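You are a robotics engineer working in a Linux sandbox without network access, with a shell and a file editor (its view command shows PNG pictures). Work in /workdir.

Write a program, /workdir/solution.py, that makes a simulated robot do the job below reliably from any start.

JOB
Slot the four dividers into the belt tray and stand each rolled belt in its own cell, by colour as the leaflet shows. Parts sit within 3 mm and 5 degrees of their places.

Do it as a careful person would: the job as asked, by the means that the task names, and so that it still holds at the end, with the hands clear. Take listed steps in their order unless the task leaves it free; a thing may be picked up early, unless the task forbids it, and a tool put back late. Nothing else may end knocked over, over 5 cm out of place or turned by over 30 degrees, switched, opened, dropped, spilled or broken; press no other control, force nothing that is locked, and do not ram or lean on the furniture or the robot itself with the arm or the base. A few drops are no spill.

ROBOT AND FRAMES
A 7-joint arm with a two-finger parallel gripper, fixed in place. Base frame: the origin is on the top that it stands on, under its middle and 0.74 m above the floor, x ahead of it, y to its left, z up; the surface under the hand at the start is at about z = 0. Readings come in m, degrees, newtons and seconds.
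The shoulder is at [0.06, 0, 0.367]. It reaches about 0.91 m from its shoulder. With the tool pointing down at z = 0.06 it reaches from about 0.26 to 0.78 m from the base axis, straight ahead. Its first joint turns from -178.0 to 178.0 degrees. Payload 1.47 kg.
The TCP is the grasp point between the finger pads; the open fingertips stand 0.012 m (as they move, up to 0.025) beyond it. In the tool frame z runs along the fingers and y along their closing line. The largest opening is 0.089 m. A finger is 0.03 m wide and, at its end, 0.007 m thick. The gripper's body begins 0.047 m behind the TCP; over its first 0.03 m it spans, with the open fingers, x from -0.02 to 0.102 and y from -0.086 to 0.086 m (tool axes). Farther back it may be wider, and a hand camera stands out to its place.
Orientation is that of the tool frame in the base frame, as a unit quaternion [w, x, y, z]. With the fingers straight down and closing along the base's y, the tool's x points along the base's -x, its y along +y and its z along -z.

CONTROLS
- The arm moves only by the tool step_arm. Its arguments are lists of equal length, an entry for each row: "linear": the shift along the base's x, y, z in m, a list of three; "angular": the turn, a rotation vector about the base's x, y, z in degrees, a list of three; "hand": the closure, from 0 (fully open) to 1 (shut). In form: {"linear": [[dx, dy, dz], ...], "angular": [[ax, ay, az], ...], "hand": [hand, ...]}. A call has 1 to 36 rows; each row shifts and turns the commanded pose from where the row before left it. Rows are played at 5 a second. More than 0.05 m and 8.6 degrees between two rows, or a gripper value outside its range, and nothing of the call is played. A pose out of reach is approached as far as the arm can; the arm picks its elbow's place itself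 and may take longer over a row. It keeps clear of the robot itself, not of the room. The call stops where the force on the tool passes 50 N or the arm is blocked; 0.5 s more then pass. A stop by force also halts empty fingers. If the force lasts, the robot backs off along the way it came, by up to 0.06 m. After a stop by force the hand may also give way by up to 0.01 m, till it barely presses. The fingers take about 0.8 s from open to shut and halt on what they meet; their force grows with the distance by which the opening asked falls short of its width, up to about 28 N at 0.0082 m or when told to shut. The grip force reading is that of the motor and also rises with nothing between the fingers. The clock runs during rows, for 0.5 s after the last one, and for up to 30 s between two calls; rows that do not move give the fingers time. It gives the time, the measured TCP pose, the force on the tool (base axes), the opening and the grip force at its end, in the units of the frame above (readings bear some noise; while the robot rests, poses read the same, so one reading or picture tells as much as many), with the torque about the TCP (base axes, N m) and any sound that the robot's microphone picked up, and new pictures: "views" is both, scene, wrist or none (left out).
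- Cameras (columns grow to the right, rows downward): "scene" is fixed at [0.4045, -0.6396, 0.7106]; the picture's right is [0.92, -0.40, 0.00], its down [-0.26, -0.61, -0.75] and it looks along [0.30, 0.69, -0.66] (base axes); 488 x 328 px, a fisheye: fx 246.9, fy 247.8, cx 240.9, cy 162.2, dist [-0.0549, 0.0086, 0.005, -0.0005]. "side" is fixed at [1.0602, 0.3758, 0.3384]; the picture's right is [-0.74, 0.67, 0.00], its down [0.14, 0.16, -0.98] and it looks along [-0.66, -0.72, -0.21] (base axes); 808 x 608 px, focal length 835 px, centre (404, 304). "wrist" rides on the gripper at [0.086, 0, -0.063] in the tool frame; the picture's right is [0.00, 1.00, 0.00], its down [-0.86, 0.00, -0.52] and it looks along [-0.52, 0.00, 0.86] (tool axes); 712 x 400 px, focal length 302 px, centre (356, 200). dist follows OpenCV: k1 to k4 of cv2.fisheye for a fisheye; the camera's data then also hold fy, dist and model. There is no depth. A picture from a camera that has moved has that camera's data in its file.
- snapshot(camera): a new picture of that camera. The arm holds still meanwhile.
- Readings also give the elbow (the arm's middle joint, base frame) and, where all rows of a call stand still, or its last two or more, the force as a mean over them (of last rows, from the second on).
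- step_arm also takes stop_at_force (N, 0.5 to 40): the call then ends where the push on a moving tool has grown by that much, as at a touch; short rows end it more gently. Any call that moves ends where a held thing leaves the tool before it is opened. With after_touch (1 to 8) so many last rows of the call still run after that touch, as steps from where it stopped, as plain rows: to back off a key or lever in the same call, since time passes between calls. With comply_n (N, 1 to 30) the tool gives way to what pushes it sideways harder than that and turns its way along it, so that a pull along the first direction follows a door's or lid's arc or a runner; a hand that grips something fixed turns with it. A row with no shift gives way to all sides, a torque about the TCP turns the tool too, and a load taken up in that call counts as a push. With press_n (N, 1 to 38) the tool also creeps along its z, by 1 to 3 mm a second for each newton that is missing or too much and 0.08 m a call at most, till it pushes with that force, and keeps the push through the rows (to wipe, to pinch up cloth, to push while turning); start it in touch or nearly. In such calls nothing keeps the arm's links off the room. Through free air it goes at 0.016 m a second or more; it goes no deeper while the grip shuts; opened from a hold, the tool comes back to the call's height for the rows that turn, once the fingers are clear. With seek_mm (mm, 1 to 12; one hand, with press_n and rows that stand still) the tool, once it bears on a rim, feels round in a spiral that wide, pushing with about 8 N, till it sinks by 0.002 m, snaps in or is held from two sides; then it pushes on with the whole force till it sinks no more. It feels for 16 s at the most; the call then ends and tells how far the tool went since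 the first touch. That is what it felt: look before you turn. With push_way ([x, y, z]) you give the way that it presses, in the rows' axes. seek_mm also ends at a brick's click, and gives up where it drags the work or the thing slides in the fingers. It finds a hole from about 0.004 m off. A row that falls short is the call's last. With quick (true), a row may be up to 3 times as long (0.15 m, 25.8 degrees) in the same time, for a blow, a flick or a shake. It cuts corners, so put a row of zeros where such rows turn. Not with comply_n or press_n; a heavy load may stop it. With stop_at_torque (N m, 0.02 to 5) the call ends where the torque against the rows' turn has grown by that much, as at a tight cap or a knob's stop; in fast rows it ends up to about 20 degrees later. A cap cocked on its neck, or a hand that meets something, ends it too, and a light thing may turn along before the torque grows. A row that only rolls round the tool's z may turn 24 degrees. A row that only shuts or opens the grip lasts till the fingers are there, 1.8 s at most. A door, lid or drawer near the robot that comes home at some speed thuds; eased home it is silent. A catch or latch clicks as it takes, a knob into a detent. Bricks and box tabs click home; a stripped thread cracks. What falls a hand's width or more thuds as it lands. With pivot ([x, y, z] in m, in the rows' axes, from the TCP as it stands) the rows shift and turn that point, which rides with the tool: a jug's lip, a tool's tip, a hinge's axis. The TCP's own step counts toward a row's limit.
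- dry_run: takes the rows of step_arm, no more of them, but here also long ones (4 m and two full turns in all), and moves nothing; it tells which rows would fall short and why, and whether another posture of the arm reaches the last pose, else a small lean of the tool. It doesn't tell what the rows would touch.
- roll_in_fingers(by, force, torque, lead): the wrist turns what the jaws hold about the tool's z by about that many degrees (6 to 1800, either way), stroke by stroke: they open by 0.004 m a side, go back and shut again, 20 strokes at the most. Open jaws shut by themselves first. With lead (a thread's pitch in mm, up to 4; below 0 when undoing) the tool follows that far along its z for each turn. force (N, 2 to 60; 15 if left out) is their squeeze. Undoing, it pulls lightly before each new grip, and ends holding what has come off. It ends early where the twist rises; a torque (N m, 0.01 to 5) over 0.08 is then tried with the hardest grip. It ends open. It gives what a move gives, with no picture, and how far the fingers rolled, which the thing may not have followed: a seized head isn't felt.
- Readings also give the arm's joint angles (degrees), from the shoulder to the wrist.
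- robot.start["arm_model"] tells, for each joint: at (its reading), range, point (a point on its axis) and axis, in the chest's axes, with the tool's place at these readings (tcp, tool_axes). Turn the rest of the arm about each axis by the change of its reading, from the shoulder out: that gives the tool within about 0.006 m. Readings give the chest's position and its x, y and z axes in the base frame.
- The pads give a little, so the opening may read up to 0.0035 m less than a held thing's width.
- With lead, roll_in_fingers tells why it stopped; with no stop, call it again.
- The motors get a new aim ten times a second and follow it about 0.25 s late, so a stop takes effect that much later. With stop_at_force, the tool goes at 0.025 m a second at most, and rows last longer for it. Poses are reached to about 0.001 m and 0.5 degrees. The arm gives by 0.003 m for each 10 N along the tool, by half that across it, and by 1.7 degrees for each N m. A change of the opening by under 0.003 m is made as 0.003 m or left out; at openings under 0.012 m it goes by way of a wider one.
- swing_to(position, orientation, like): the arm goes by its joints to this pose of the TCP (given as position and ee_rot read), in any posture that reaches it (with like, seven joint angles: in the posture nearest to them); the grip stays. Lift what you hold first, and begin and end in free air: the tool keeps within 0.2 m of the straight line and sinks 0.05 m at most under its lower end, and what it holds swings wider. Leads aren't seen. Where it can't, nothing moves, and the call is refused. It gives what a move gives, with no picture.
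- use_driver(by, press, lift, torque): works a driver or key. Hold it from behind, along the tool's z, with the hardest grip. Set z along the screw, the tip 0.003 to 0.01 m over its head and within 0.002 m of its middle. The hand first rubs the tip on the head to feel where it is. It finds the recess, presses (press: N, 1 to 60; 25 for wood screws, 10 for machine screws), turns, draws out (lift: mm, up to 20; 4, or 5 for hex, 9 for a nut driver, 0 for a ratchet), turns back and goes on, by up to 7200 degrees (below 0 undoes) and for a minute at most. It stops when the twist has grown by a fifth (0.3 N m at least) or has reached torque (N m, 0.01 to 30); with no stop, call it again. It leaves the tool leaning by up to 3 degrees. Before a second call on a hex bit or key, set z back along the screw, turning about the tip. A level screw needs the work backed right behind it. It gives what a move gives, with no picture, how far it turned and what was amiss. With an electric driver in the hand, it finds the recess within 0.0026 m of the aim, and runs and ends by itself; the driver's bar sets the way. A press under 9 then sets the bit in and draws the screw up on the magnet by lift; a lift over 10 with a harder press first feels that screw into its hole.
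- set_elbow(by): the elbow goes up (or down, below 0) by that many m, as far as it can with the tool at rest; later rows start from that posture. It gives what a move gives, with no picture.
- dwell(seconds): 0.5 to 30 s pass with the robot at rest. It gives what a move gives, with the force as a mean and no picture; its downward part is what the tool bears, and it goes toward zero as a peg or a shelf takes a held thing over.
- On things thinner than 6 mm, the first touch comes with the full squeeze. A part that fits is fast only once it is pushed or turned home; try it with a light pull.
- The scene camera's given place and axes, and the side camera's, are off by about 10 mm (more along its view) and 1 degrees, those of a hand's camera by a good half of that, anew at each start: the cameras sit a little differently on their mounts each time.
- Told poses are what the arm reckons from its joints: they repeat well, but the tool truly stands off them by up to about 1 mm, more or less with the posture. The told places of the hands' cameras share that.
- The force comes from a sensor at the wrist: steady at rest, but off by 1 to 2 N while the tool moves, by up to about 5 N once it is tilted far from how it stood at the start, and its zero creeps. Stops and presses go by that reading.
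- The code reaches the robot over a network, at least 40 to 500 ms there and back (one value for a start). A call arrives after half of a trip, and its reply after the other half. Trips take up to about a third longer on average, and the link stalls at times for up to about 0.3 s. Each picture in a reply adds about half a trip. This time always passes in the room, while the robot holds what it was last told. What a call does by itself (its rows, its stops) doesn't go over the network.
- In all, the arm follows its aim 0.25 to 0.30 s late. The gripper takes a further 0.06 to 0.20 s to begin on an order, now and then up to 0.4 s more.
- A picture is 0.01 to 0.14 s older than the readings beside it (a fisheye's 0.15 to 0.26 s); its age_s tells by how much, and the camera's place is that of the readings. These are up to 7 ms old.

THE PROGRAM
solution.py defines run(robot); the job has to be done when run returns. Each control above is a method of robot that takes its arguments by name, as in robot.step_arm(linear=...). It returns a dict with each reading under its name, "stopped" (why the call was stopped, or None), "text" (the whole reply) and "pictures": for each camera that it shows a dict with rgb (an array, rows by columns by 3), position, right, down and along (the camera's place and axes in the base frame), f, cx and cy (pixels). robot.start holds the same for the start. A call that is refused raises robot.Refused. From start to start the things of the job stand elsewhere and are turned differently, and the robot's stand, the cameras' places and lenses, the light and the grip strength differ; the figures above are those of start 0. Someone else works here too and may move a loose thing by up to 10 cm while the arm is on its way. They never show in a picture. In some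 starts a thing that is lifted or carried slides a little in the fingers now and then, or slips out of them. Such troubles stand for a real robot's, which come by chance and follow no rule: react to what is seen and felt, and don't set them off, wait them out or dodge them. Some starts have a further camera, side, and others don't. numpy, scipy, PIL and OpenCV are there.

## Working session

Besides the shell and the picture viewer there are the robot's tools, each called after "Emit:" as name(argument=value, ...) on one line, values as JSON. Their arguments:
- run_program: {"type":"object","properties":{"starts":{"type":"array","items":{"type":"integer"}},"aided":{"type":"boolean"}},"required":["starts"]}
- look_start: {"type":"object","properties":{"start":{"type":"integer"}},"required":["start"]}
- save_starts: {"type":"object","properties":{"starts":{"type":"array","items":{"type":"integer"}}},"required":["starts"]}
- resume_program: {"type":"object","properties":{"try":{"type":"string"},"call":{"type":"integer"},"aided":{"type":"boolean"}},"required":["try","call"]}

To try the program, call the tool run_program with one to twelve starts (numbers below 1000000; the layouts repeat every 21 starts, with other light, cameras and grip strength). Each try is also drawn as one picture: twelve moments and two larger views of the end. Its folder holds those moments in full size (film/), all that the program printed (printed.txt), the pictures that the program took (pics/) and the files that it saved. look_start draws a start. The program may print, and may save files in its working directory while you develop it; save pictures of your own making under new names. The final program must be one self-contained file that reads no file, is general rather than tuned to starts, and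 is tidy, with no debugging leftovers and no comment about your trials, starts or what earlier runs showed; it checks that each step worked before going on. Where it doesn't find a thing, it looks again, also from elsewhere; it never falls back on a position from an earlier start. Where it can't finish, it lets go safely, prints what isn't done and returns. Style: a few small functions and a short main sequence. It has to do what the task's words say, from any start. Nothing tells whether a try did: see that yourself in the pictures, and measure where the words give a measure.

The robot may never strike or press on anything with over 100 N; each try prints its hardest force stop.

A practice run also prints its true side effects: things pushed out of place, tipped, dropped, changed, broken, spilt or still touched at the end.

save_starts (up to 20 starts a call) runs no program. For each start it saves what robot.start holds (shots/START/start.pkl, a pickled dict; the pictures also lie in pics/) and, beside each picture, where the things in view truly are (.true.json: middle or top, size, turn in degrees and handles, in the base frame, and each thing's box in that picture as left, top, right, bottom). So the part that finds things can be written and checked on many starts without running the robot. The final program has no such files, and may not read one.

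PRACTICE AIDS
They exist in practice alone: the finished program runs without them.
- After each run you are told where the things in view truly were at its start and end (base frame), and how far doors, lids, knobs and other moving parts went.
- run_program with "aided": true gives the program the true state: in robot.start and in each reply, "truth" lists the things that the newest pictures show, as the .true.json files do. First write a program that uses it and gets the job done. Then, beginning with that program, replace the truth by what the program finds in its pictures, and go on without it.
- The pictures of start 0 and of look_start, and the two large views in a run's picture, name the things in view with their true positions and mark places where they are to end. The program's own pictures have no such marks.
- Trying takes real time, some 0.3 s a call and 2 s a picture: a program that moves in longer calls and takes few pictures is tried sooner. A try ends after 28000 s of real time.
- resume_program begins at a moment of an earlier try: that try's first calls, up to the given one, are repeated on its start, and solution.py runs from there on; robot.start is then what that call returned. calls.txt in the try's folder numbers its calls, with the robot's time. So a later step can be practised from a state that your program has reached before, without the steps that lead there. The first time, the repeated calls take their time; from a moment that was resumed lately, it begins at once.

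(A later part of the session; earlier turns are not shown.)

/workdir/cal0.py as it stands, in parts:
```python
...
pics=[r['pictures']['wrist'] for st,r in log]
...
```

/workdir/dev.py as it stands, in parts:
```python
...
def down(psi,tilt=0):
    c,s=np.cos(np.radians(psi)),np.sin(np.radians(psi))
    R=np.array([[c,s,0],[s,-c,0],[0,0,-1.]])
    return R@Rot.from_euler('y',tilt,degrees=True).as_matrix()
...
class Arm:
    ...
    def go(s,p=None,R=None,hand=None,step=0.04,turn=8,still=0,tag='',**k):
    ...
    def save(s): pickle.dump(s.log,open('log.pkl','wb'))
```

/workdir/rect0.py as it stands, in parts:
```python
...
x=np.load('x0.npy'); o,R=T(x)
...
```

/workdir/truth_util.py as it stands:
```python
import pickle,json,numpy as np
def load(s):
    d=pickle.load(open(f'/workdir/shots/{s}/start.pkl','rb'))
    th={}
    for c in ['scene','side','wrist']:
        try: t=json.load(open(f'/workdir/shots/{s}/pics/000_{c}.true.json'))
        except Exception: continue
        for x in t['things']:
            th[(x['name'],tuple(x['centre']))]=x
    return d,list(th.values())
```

View /workdir/v/a.png

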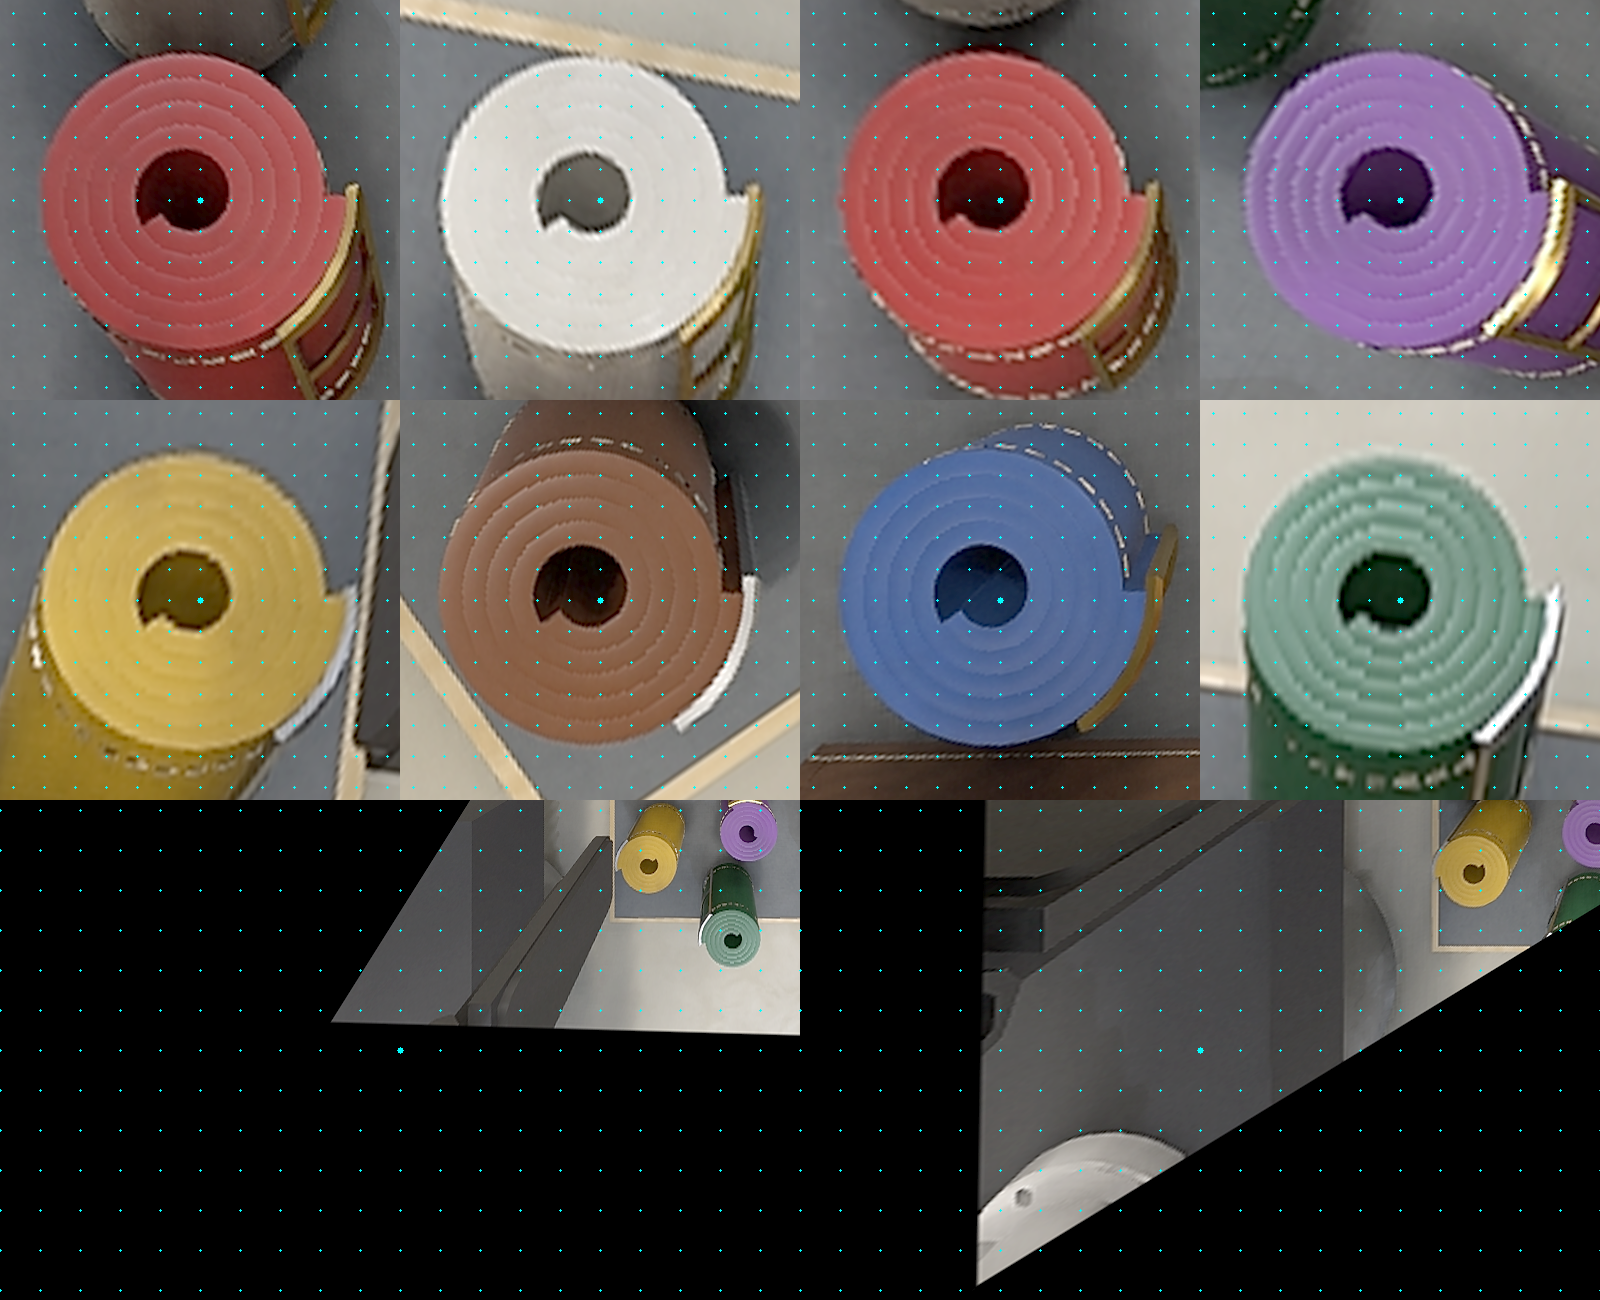

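```bash
cd /workdir; cat > rect2.py <<'EOF'
from truth_util import *
import cv2
from PIL import Image
def proj(p,X):
    d=X-p['position']; q=np.stack([d@p['right'],d@p['down'],d@p['along']],-1)
    if 'dist' in p:
        r=np.hypot(q[...,0],q[...,1]); t=np.arctan2(r,q[...,2]); k=p['dist']
        td=t*(1+k[0]*t**2+k[1]*t**4+k[2]*t**6+k[3]*t**8); u=q[...,:2]*(td/r)[...,None]
        u[t>1.3]=9
    else:
        u=q[...,:2]/np.maximum(q[...,2:],1e-6)
    return u*p['f']+[p['cx'],p['cy']]
def rect(p,z,x0,x1,y0,y1,res):
    X,Y=np.meshgrid(np.arange(x0,x1,res),np.arange(y1,y0,-res))
    u=proj(p,np.stack([X,Y,0*X+z],-1)).astype(np.float32)
    im=cv2.remap(p['rgb'],u[...,0],u[...,1],cv2.INTER_CUBIC); im=(255*(im/255.)**0.6).astype(np.uint8)
    for gx in np.arange(-1,1,0.05):
        for gy in np.arange(-1,1,0.05):
            cv2.circle(im,(int(round((gx-x0)/res)),int(round((y1-gy)/res))),1 if abs(gx)+abs(gy)>1e-6 else 4,(0,255,255),-1)
    return im
if __name__=='__main__':
    ims=[rect(load(s)[0]['pictures'][c],0.1,-0.3,0.3,-0.3,0.3,0.0015)[:400,:400] for s,c in [(9,'scene'),(11,'scene'),(0,'scene'),(4,'scene'),(1,'scene'),(8,'wrist'),(6,'wrist'),(1,'side')]]
    Image.fromarray(np.vstack([np.hstack(ims[i*4:i*4+4]) for i in range(2)])).save('v/a.png')
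EOF
python3 rect2.py
cat > rect3.py <<'EOF'
from rect0 import *
# leaflet plane from the same printed corners in several pictures
from scipy.optimize import minimize
def patch(i,y0,ang):
    ey=[0,np.sin(ang),np.cos(ang)]
    a,b=np.meshgrid(np.arange(0.06,0.20,0.0005),np.arange(0.02,0.085,0.0005))
    X=np.array([0,y0,0])+a[...,None]*[1,0,0]+b[...,None]*np.array(ey)
    u,_=proj(pics[i],x,X@R.T+o)
    g=cv2.remap(pics[i]['rgb'],u[...,0].astype(np.float32),u[...,1].astype(np.float32),cv2.INTER_LINEAR).astype(np.float32)
    g=cv2.GaussianBlur(g,(0,0),1.5); return (g-g.mean())/g.std()
best=min(((np.minimum(abs(patch(1,y,a)-patch(4,y,a)),1).mean()+np.minimum(abs(patch(0,y,a)-patch(4,y,a)),1).mean(),y,a) for y in np.arange(0.17,0.2,0.002) for a in np.radians(np.arange(20,46,2))))
s=minimize(lambda v:np.minimum(abs(patch(1,v[0]/1000,np.radians(v[1]))-patch(4,v[0]/1000,np.radians(v[1]))),1).mean()+np.minimum(abs(patch(0,v[0]/1000,np.radians(v[1]))-patch(4,v[0]/1000,np.radians(v[1]))),1).mean(),[best[1]*1000,np.degrees(best[2])],method='Nelder-Mead')
print(s.x,s.fun); y0,ang=s.x[0]/1000,np.radians(s.x[1]); ey=np.array([0,np.sin(ang),np.cos(ang)])
im=rect(1,np.array([0.135,y0,0])+ey*0.06,[1,0,0],ey,0.15,0.085,0.0001,0.005)
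Image.fromarray(im).save('v/b.png')
EOF
python3 rect3.py
```

```text
[180.00920939  30.07717314] 0.22556452453136444
```

View /workdir/v/a.png

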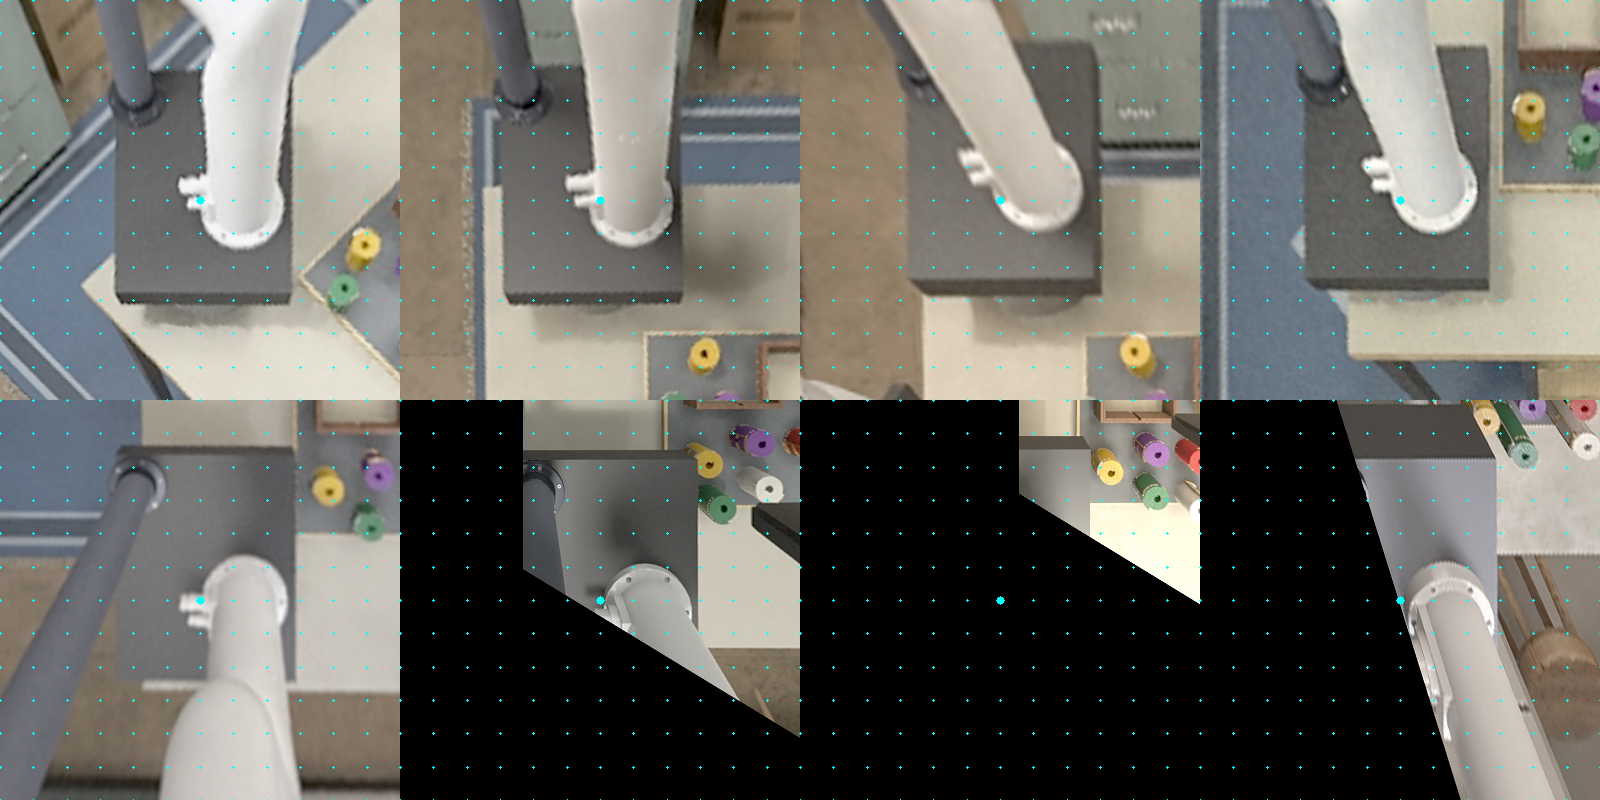

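View /workdir/v/b.png

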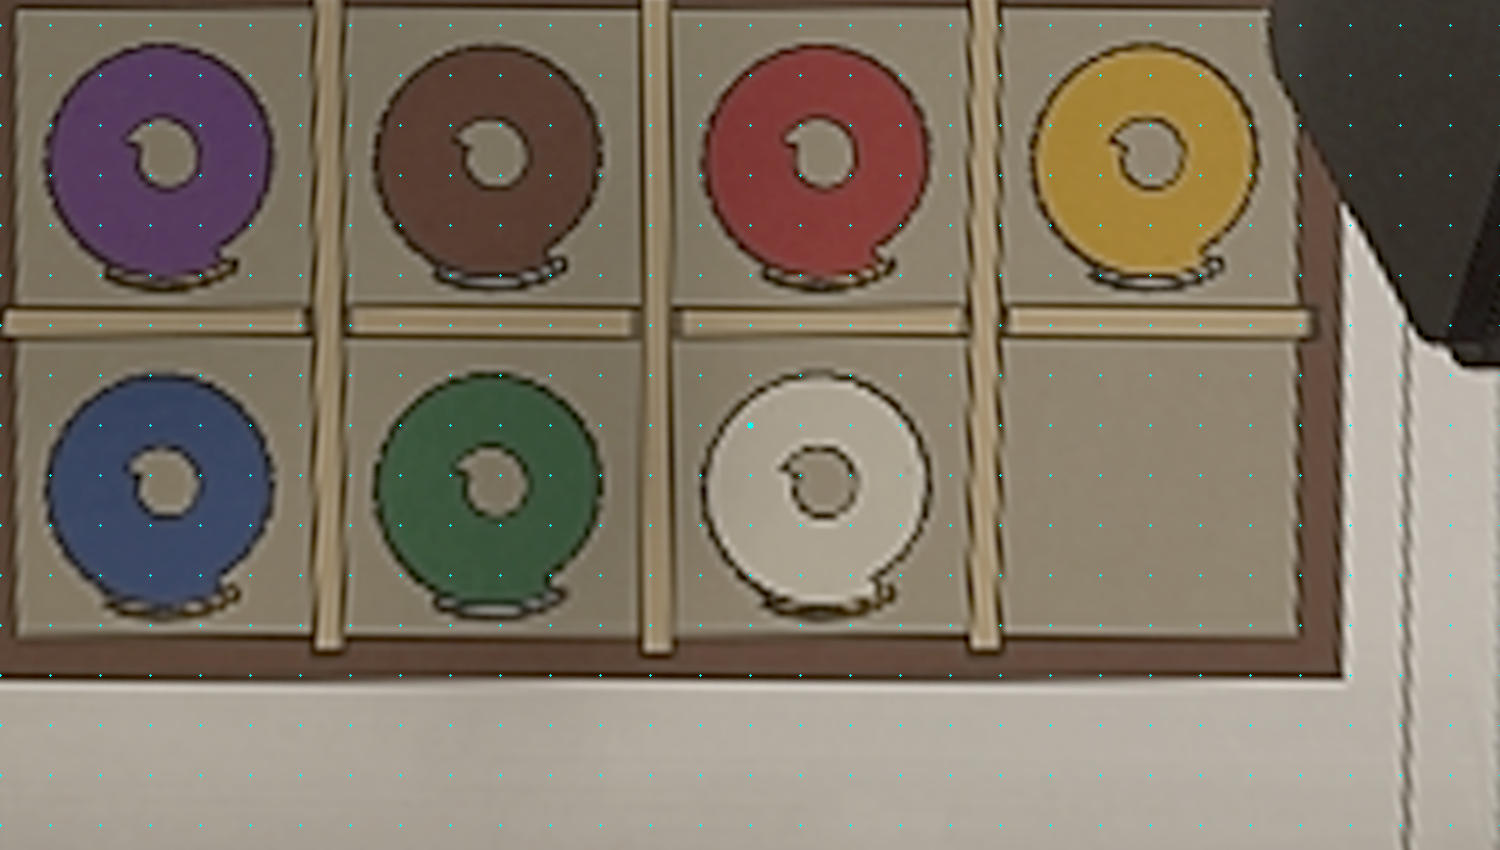

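```bash
cd /workdir; cat > solution.py <<'EOF'
import sys; sys.path.insert(0,'/workdir')
from dev import *
def run(robot):
    a=Arm(robot)
    a.go([0.36,0.30,0.25],down(180))
    a.go([0.395,0.37,0.12],down(90),hand=0.75,still=1,views='wrist')
    a.go([0.395,0.37,0.048],step=0.02,still=1,views='wrist')
    a.go(hand=1,still=2,views='wrist',tag='grip')
    a.go([0.395,0.37,0.10],step=0.01,still=1,views='both',tag='lift')
    a.log.append(robot.snapshot(camera='side'))
    # divider bottom is 0.037 under the TCP
    for dx,dy in [(0,0),(0.8,0),(1.4,0),(2.0,0),(-0.4,0),(-1.0,0),(0.8,0.8),(0.8,1.6),(0.8,2.4),(0.8,-0.8),(0.8,-1.6)]:
        p=np.array([0.255+dx/1000,0.37+dy/1000,0])
        a.go(p+[0,0,0.11],down(90))
        a.go(p+[0,0,0.085],still=1,tag='hover %s %s'%(dx,dy),views='wrist')
        a.go(p+[0,0,0.074],step=0.001,stop_at_force=2,tag='   down')
        a.go(still=2,tag='   rest')
        a.go(a.cmd[0]+[0,0,0.02],step=0.01)
    a.save()
EOF
```

```text
(no output)
```

Emit:
run_program(starts=[1])

```text
start 1: the program ran to its end; ended at 97 s after 61 calls; force stops 0; side effects: belt long is still touched; picture: runs/006_start1/film.png
truly, at the start (base frame, m): long divider middle [0.395, 0.37, 0.025], turned -90.0 degrees; short divider middle [0.345, 0.56, 0.025], turned 0.0 degrees; short divider middle [0.345, 0.61, 0.025], turned 0.0 degrees; short divider middle [0.345, 0.66, 0.025], turned 0.0 degrees; purple belt roll middle [0.282, 0.159, 0.029], turned 121.0 degrees; brown belt roll middle [0.208, 0.654, 0.029], turned -125.0 degrees; red belt roll middle [0.373, 0.155, 0.029], turned 177.0 degrees; yellow belt roll middle [0.198, 0.131, 0.029], turned -173.0 degrees; blue belt roll middle [0.171, 0.569, 0.029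], turned -2.0 degrees; green belt roll middle [0.267, 0.07, 0.029], turned -173.0 degrees; white belt roll middle [0.378, 0.085, 0.029], turned -168.0 degrees; leaflet middle [0.535, 0.37, 0.133], turned -90.0 degrees; belt board middle [0.29, 0.37, 0.01], turned -90.0 degrees; belt tray middle [0.255, 0.37, 0.028], turned -90.0 degrees
truly, at the end (base frame, m): long divider middle [0.256, 0.367, 0.078], turned -90.0 degrees; short divider middle [0.345, 0.56, 0.025], turned 0.0 degrees; short divider middle [0.345, 0.61, 0.025], turned 0.0 degrees; short divider middle [0.345, 0.66, 0.025], turned 0.0 degrees; purple belt roll middle [0.282, 0.159, 0.029], turned 121.0 degrees; brown belt roll middle [0.208, 0.654, 0.029], turned -125.0 degrees; red belt roll middle [0.373, 0.155, 0.029], turned 177.0 degrees; yellow belt roll middle [0.198, 0.131, 0.029], turned -173.0 degrees; blue belt roll middle [0.171, 0.569, 0.029], turned -2.0 degrees; green belt roll middle [0.267, 0.07, 0.029], turned -173.0 degrees; white belt roll middle [0.378, 0.085, 0.029], turned -168.0 degrees; belt tray middle [0.255, 0.369, 0.028], turned -90.0 degrees; belt board middle [0.29, 0.37, 0.01], turned -90.0 degrees; leaflet middle [0.535, 0.37, 0.133], turned -90.0 degrees
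0.6  0.1] [-0.41  0.24  0.49] F [0.0, 0.2, -0.5] [-0.02, 0.02, -0.01] w 0.006 25.5 None 
hover 0.8 2.4 t 76.1 [0.2555, 0.3725, 0.085] err [-0.3  0.1  0. ] [-0.32  0.16  0.4 ] F [-0.1, 0.1, -0.2] [-0.01, -0.01, -0.01] w 0.006 26.1 None (array([ 86.6,   1.2, -64.4]), array([2.e-04, 1.e+00, 6.e-04]))
   down t 78.5 [0.2558, 0.3731, 0.0812] err [0.  0.7 7.2] [-0.32  0.16  0.49] F [0.3, 0.0, -0.3] [0.01, 0.05, -0.01] w 0.006 25.5 stopped in row 7: the force on the tool changed by as much as was asked; the commanded pose now lies on the row's line, as far along as the tool got 
   rest t 79.8 [0.2558, 0.3732, 0.0812] err [0.  0.1 0. ] [ 0.   -0.   -0.08] F [0.3, -0.1, -0.2] [0.03, 0.05, -0.01] w 0.006 25.4 None 
 t 81.2 [0.2563, 0.3719, 0.1017] err [ 0.5 -1.2  0.5] [ 0.   -0.   -0.08] F [-0.1, -0.4, -0.3] [0.07, -0.01, 0.0] w 0.006 25.1 None 
 t 82.2 [0.2558, 0.368, 0.11] err [ 0.  -1.2  0. ] [ 0.16 -0.    0.  ] F [0.1, 0.0, -0.3] [-0.02, 0.02, -0.02] w 0.006 24.7 None 
hover 0.8 -0.8 t 83.4 [0.2557, 0.368, 0.0856] err [-0.1 -1.2  0.6] [ 0.16 -0.   -0.16] F [-0.2, -0.2, -0.3] [0.02, -0.03, -0.01] w 0.006 25.5 None (array([ 86.7,   0.9, -64.1]), array([ 1.9e-03,  1.0e+00, -4.0e-04]))
   down t 86.7 [0.2556, 0.3688, 0.075] err [-0.2 -0.4  1. ] [ 0.16 -0.    0.  ] F [-0.2, -0.2, -0.1] [0.02, -0.01, 0.02] w 0.006 25.1 None 
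   rest t 88.1 [0.2556, 0.3688, 0.075] err [-0.2 -0.4  1. ] [ 0.16 -0.   -0.16] F [-0.1, -0.3, -0.1] [0.04, -0.02, 0.0] w 0.006 25.0 None 
 t 89.5 [0.2561, 0.3684, 0.0943] err [ 0.3 -0.8  0.3] [ 0.16 -0.   -0.16] F [0.1, 0.0, -0.5] [0.01, 0.01, -0.01] w 0.006 25.8 None 
 t 90.5 [0.2555, 0.368, 0.1101] err [-0.3 -0.4  0.1] [ 0.16 -0.    0.  ] F [-0.2, 0.0, -0.6] [0.01, -0.03, 0.0] w 0.006 24.8 None 
hover 0.8 -1.6 t 91.7 [0.256, 0.3678, 0.0852] err [ 0.2 -0.6  0.2] [ 0.16 -0.   -0.16] F [0.0, 0.1, -0.3] [-0.02, 0.0, 0.0] w 0.006 25.7 None (array([ 86.5,   0.8, -64.4]), array([ 1.9e-03,  1.0e+00, -4.0e-04]))
   down t 94.0 [0.2559, 0.3686, 0.0818] err [0.1 0.2 7.8] [-0.16  0.   -0.16] F [-0.1, 0.8, 1.0] [-0.09, 0.0, -0.02] w 0.006 25.6 stopped in row 7: the force on the tool changed by as much as was asked; the commanded pose now lies on the row's line, as far along as the tool got 
   rest t 95.4 [0.2556, 0.3686, 0.0825] err [-0.3  0.   0.7] [ 0.24 -0.08  0.16] F [0.2, 2.5, 0.7] [-0.04, -0.01, 0.01] w 0.006 25.5 None 
 t 96.8 [0.256, 0.3668, 0.102] err [ 0.1 -1.8  0.2] [ 0.32 -0.    0.  ] F [-0.1, -0.2, -0.5] [0.03, -0.02, 0.0] w 0.006 25.5 None
```

```bash
cd /workdir; sed 's/stopped in row.*got/TOUCH/; s/(array.*//' runs/006_start1/printed.txt | grep -E 'hover|down|rest|grip|lift' | cut -c1-190 | head -27; ls runs/006_start1/pics/*.png; python3 -c "
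from PIL import Image
import numpy as np,glob
f=sorted(glob.glob('runs/006_start1/pics/*wrist.png'))
ims=[np.array(Image.open(f[i])) for i in (1,2,3,4,5,6)]
Image.fromarray(np.vstack([np.hstack(ims[i*2:i*2+2]) for i in range(3)])).save('v/b.png')
"
```

```text
grip t 8.8 [0.3945, 0.3696, 0.0487] err [-0.5 -0.4  0.7] [ 0.    0.   -0.16] F [-0.1, 0.0, 0.1] [-0.03, -0.01, 0.0] w 0.006 24.9 None 
lift t 11.1 [0.3948, 0.37, 0.1009] err [-0.2  0.   0.9] [-0.16  0.   -0.16] F [-0.3, 0.0, -0.6] [-0.01, -0.04, -0.01] w 0.006 25.2 None 
hover 0 0 t 14.6 [0.2543, 0.3693, 0.086] err [-0.7 -0.7  1. ] [ 0.    0.   -0.16] F [-0.2, -0.2, -0.1] [0.02, -0.03, -0.01] w 0.006 25.3 None 
   down t 17.9 [0.2547, 0.3693, 0.075] err [-0.3 -0.7  1. ] [ 0.    0.   -0.16] F [-0.1, -0.1, -0.2] [0.02, -0.01, -0.01] w 0.006 25.7 None 
   rest t 19.3 [0.2547, 0.3692, 0.075] err [-0.3 -0.8  1. ] [ 0.    0.   -0.16] F [-0.2, -0.1, -0.3] [0.02, -0.03, 0.01] w 0.006 25.4 None 
hover 0.8 0 t 22.9 [0.2552, 0.3693, 0.0859] err [-0.6 -0.7  0.9] [ 0.    0.   -0.16] F [-0.2, 0.1, -0.4] [-0.03, -0.03, 0.0] w 0.006 26.2 None 
   down t 26.3 [0.2553, 0.3692, 0.0755] err [-0.5 -0.8  1.5] [ 0.    0.   -0.16] F [-0.3, 0.2, -0.5] [-0.03, -0.03, 0.02] w 0.006 25.9 None 
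   rest t 27.7 [0.2553, 0.3692, 0.0755] err [-0.5 -0.8  1.5] [-0.16  0.   -0.16] F [-0.4, 0.2, -0.4] [-0.03, -0.06, 0.01] w 0.006 25.7 None 
hover 1.4 0 t 31.3 [0.256, 0.3695, 0.0859] err [-0.4 -0.5  0.9] [ 0.    0.   -0.16] F [-0.2, 0.0, -0.1] [0.0, -0.04, 0.01] w 0.006 25.6 None 
   down t 34.8 [0.2556, 0.3695, 0.0764] err [-0.8 -0.5  2.4] [ 0.    0.   -0.16] F [-0.5, 0.1, -0.3] [0.01, -0.01, 0.04] w 0.006 25.6 TOUCH 
   rest t 36.2 [0.2556, 0.3694, 0.0765] err [ 0.  -0.1  0.1] [-0.16  0.   -0.  ] F [-0.4, 0.0, -0.3] [-0.02, -0.02, 0.03] w 0.006 26.0 None 
hover 2.0 0 t 39.8 [0.2575, 0.3694, 0.0852] err [ 0.5 -0.6  0.2] [ 0.    0.   -0.16] F [-0.1, 0.1, -0.2] [-0.01, 0.0, -0.01] w 0.006 25.7 None 
   down t 41.8 [0.258, 0.3704, 0.0826] err [1.  0.4 8.6] [-0.16  0.   -0.16] F [0.0, 0.2, 0.0] [0.07, -0.01, -0.01] w 0.006 25.3 TOUCH 
   rest t 43.2 [0.258, 0.3704, 0.0826] err [0. 0. 0.] [0. 0. 0.] F [-0.3, 0.0, -0.2] [0.0, -0.05, -0.01] w 0.006 25.8 None 
hover -0.4 0 t 46.9 [0.2537, 0.3695, 0.0849] err [-0.9 -0.5 -0.1] [ 0.16 -0.    0.32] F [-0.2, 0.1, -0.3] [-0.01, -0.01, -0.01] w 0.006 25.4 None 
   down t 49.2 [0.2545, 0.3703, 0.0813] err [-0.1  0.3  7.3] [ 0.16 -0.    0.32] F [0.0, 0.2, -0.2] [0.07, -0.01, -0.02] w 0.006 26.1 TOUCH 
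   rest t 50.6 [0.2544, 0.37, 0.0813] err [-0.1 -0.3  0. ] [0. 0. 0.] F [-0.1, -0.2, -0.2] [0.06, 0.0, 0.0] w 0.006 25.5 None 
hover -1.0 0 t 54.3 [0.2537, 0.3694, 0.0849] err [-0.3 -0.6 -0.1] [ 0.16 -0.   -0.08] F [-0.1, -0.2, -0.5] [0.02, -0.02, 0.0] w 0.006 25.3 None 
   down t 55.9 [0.2537, 0.3691, 0.0835] err [-0.3 -0.9  9.5] [ 0.    0.   -0.08] F [0.1, -0.1, -0.5] [0.01, 0.01, 0.0] w 0.006 26.1 TOUCH 
   rest t 57.3 [0.2537, 0.3692, 0.0835] err [0.  0.1 0. ] [ 0.16 -0.    0.  ] F [0.0, 0.0, -0.5] [0.01, -0.01, 0.0] w 0.006 25.4 None 
hover 0.8 0.8 t 60.9 [0.2555, 0.371, 0.0852] err [-0.3  0.2  0.2] [ 0.16 -0.   -0.08] F [0.1, -0.1, -0.3] [0.02, 0.01, -0.01] w 0.006 25.2 None 
   down t 63.4 [0.2557, 0.3703, 0.0798] err [-0.1 -0.5  5.8] [ 0.16 -0.   -0.08] F [0.0, -0.8, -0.2] [0.07, 0.02, 0.01] w 0.006 25.2 TOUCH 
   rest t 64.8 [0.2556, 0.3703, 0.0797] err [-0.1  0.  -0.1] [0. 0. 0.] F [0.2, -0.6, -0.3] [0.04, 0.05, 0.01] w 0.006 25.8 None 
hover 0.8 1.6 t 68.6 [0.2558, 0.3722, 0.0852] err [0.  0.6 0.2] [ 0.16 -0.   -0.16] F [-0.1, 0.0, -0.1] [0.0, 0.0, 0.0] w 0.006 25.9 None 
   down t 71.1 [0.2556, 0.3723, 0.0803] err [-0.2  0.7  6.3] [ 0.16 -0.   -0.16] F [-0.1, 0.0, 0.0] [0.05, 0.01, 0.01] w 0.006 25.8 TOUCH 
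   rest t 72.5 [0.2557, 0.3723, 0.0803] err [0.1 0.  0. ] [0. 0. 0.] F [0.0, 0.0, -0.2] [0.03, 0.02, 0.01] w 0.006 25.6 None 
hover 0.8 2.4 t 76.1 [0.2555, 0.3725, 0.085] err [-0.3  0.1  0. ] [-0.32  0.16  0.4 ] F [-0.1, 0.1, -0.2] [-0.01, -0.01, -0.01] w 0.006 26.1 None 
runs/006_start1/pics/000_scene.png
runs/006_start1/pics/000_side.png
runs/006_start1/pics/000_wrist.png
runs/006_start1/pics/002_wrist.png
runs/006_start1/pics/003_wrist.png
runs/006_start1/pics/005_wrist.png
runs/006_start1/pics/006_scene.png
runs/006_start1/pics/006_wrist.png
runs/006_start1/pics/007_side.png
runs/006_start1/pics/009_wrist.png
runs/006_start1/pics/015_wrist.png
runs/006_start1/pics/021_wrist.png
runs/006_start1/pics/027_wrist.png
runs/006_start1/pics/033_wrist.png
runs/006_start1/pics/040_wrist.png
runs/006_start1/pics/046_wrist.png
runs/006_start1/pics/052_wrist.png
runs/006_start1/pics/059_wrist.png
runs/006_start1/pics/065_wrist.png
runs/006_start1/pics/071_wrist.png
```

View /workdir/v/b.png

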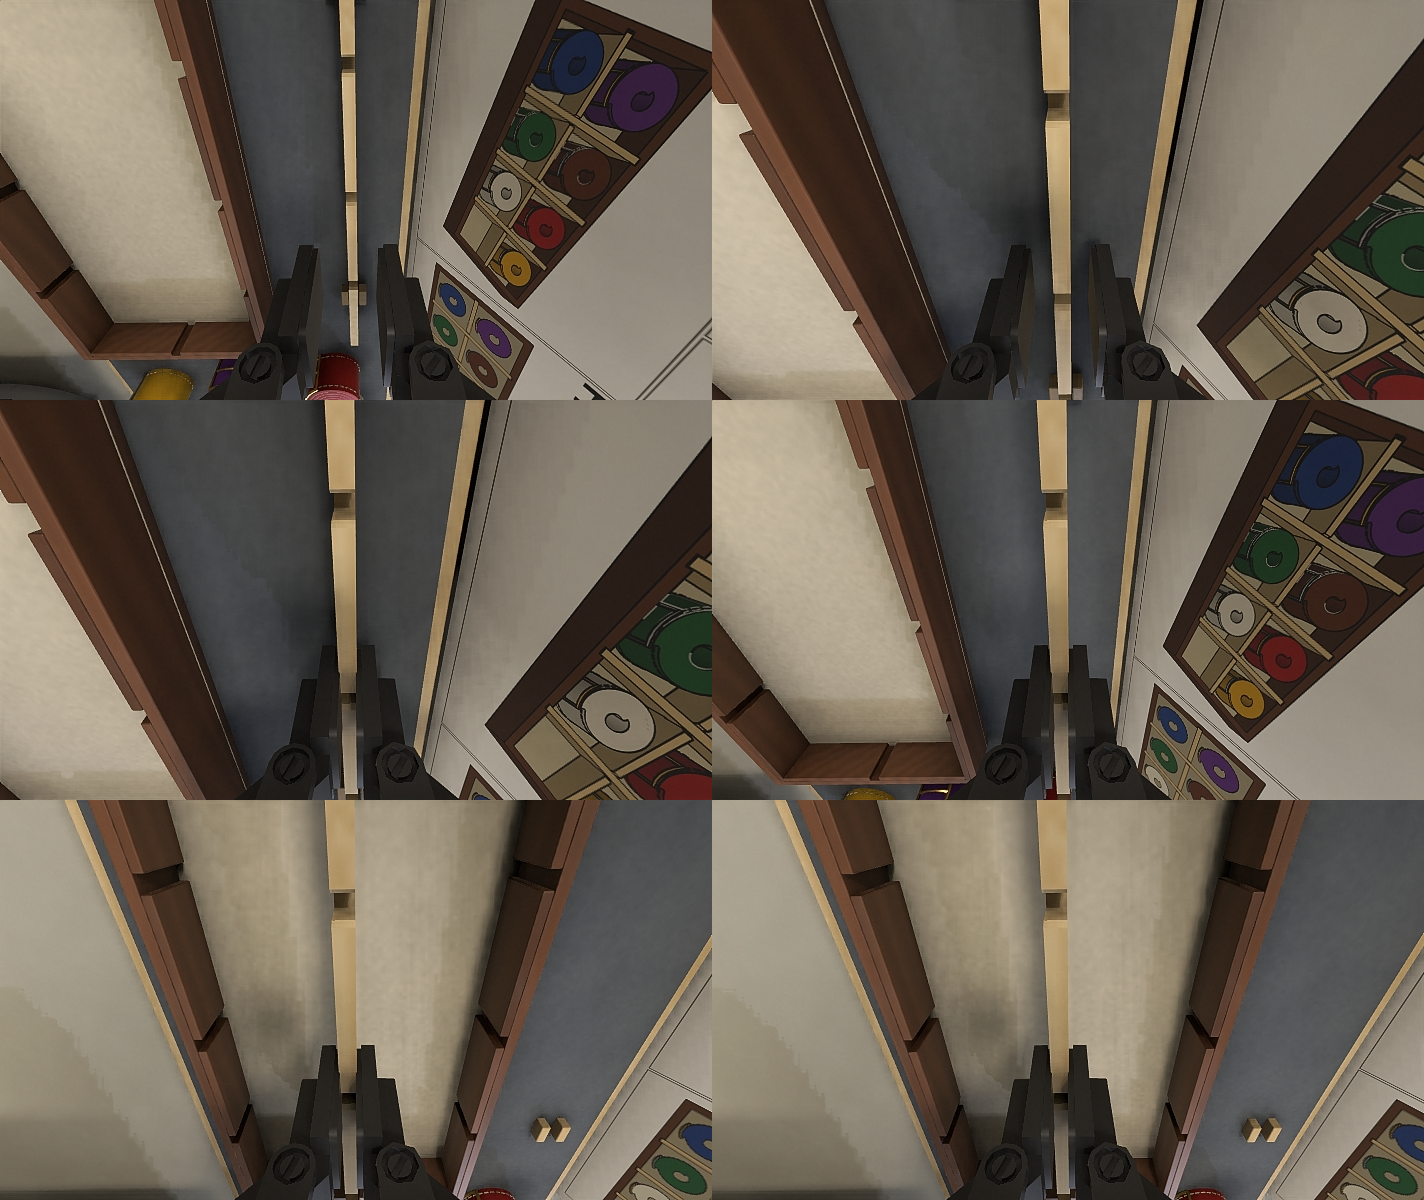

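```bash
cd /workdir
python3 -c "
from truth_util import *
for s in range(40):
    th=load(s)[1]; L=[x for x in th if x['name']=='long divider'][0]
    print([round(x['yaw']-L['yaw']) for x in th if x['name']=='leaflet'],end='')
"
cat > rec.py <<'EOF'
import pickle, time
class Recorder:
    """Wraps the robot and keeps every call and reply."""
    def __init__(s, robot):
        s._r=robot; s.start=robot.start; s.Refused=robot.Refused; s.log=[('start',{},robot.start)]
    def __getattr__(s,name):
        f=getattr(s._r,name)
        def call(**k):
            r=f(**k); s.log.append((name,k,r)); return r
        return call
    def save(s): pickle.dump(s.log,open('log.pkl','wb'))
EOF
cat > geo.py <<'EOF'
import numpy as np
from scipy.spatial.transform import Rotation
MM=0.001
SHOULDER=np.array([0.06,0,0.367])
def frame(xyz=(0,0,0),turn=(0,0,0)):
    pose=np.eye(4); pose[:3,:3]=Rotation.from_rotvec(turn,degrees=True).as_matrix(); pose[:3,3]=xyz; return pose
def flat(x,y,z,yaw): return frame((x,y,z),(0,0,yaw))
def inv(p): return np.linalg.inv(p)
def apply(p,pts): return np.asarray(pts)@p[:3,:3].T+p[:3,3]
def wrap(a): return (a+180)%360-180
def turn_of(p): return Rotation.from_matrix(p[:3,:3]).as_rotvec(degrees=True)
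def bearing(p): return np.degrees(np.arctan2(p[1,3]-SHOULDER[1],p[0,3]-SHOULDER[0]))
FLIP=frame(turn=(180,0,0))
def hand_pose(xyz,yaw,tilt=0): return flat(*xyz,yaw)@frame(turn=(0,-tilt,0))@FLIP
def split(p):
    R=(p@FLIP)[:3,:3]; yaw=np.degrees(np.arctan2(R[1,0]-R[0,1],R[0,0]+R[1,1]))
    return yaw,turn_of(p@FLIP@flat(0,0,0,-yaw))
def route(a,b):
    (y0,l0),(y1,l1)=split(a),split(b)
    turn=wrap(y1-bearing(b))-wrap(y0-bearing(a))+wrap(bearing(b)-bearing(a))
    n=int(max(np.linalg.norm(b[:3,3]-a[:3,3])/0.04,(abs(turn)+np.linalg.norm(l1-l0))/8))+1
    return [frame(a[:3,3]+t*(b[:3,3]-a[:3,3]),l0+t*(l1-l0))@flat(0,0,0,y0+t*turn)@FLIP for t in np.arange(1,n+1)/n]
def rows(a,poses):
    ch=[a]+poses
    return [(q[:3,3]-p[:3,3]).tolist() for p,q in zip(ch,ch[1:])],[turn_of(q@inv(p)).tolist() for p,q in zip(ch,ch[1:])]
def rpose(r):
    w,*v=r['ee_rot']; p=frame(r['position']); p[:3,:3]=Rotation.from_quat([*v,w]).as_matrix(); return p
CAM=np.array([0.086,0,-0.064]); AXIS=np.array([-0.517,0,0.856])
def aim(point,yaw,dist,tilt=0):
    p=hand_pose(point,yaw,tilt); return p@frame(-CAM-dist*AXIS)
EOF
cat > solution.py <<'EOF'
import sys; sys.path.insert(0,'/workdir')
from geo import *
from rec import Recorder
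def run(robot):
    r=Recorder(robot); st={'cmd':rpose(robot.start)}; tags=[]
    truth={}
    def note(rep):
        for t in rep.get('truth',[]): truth[t['name'] if t['name']!='short divider' else 's%.2f%.2f'%tuple(t['centre'][:2])]=t
    note(robot.start)
    def go(goal,tag=None):
        ps=route(st['cmd'],goal)+[goal]
        while ps:
            part,ps=ps[:36],ps[36:]
            l,a=rows(st['cmd'],part)
            rep=r.step_arm(linear=l,angular=a,hand=[0]*len(l),views='wrist' if tag and not ps else 'none'); st['cmd']=part[-1]
            if rep['stopped'] or 'short' in rep['text']: st['cmd']=rpose(rep); print('  !!',rep['text'].split('\n')[-1]); 
        note(rep); rep['tag']=tag
        print(tag,rep['time_s'],np.round((rpose(rep)-goal)[:3,3]*1000,1),rep['joint angles'])
    p=st['cmd'].copy(); p[2,3]=0.40; go(p)
    az=bearing(p); a=np.radians(az)
    g=hand_pose([0.06+0.45*np.cos(a),0.45*np.sin(a),0.40],az,25)
    q=Rotation.from_matrix(g[:3,:3]).as_quat()
    rep=r.swing_to(position=g[:3,3].tolist(),orientation=[q[3],*q[:3]],like=[az,0,0,110,0,80,0]); print(rep['text'].replace('\n',' | ')); st['cmd']=g
    go(g,'survey')
    L=truth['long divider']; T=flat(*L['centre'][:2],0,L['yaw'])@frame((0,-0.14,0)); y=L['yaw']+90
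    go(aim(apply(T,[0,-0.04,0.04]),y,0.38,31),'over')
    go(aim(apply(T,[0,0,0.04]),y,0.22,0),'cal0')
    go(aim(apply(T,[-0.03,0,0.04]),y+90,0.24,0),'cal1')
    go(aim(apply(T,[0,0,0.04]),y+180,0.22,0),'cal2')
    go(aim(apply(T,[0.135,0.212,0.055]),y+180,0.25,0),'leaf')
    for n in ('red','white','purple'):
        c=truth[n+' belt roll']['centre']; go(aim(np.array(c)+[0,0,0.017],bearing(frame(c))+20,0.165),n)
    go(aim(apply(T,[0,0.14,0.039]),y+90,0.18),'long')
    go(aim(apply(T,[-0.19,0.09,0.039]),y+180,0.17),'short')
    for n,dy in (('blue',0),('blue',-70),('brown',10)):
        c=truth[n+' belt roll']['centre']; go(aim(np.array(c)+[0,0,0.017],bearing(frame(c))+dy,0.165,15*(n=='brown')),n)
    go(aim(apply(T,[0,-0.04,0.04]),y,0.38,31),'over')
    r.save()
EOF
```

```text
[0][0][][0][-2][1][][0][][][1][0][][][0][-2][-1][2][0][-2][0][][0][-360][0][-2][][][0][0][0][1][][0][0][0][-2][-1][][]
```

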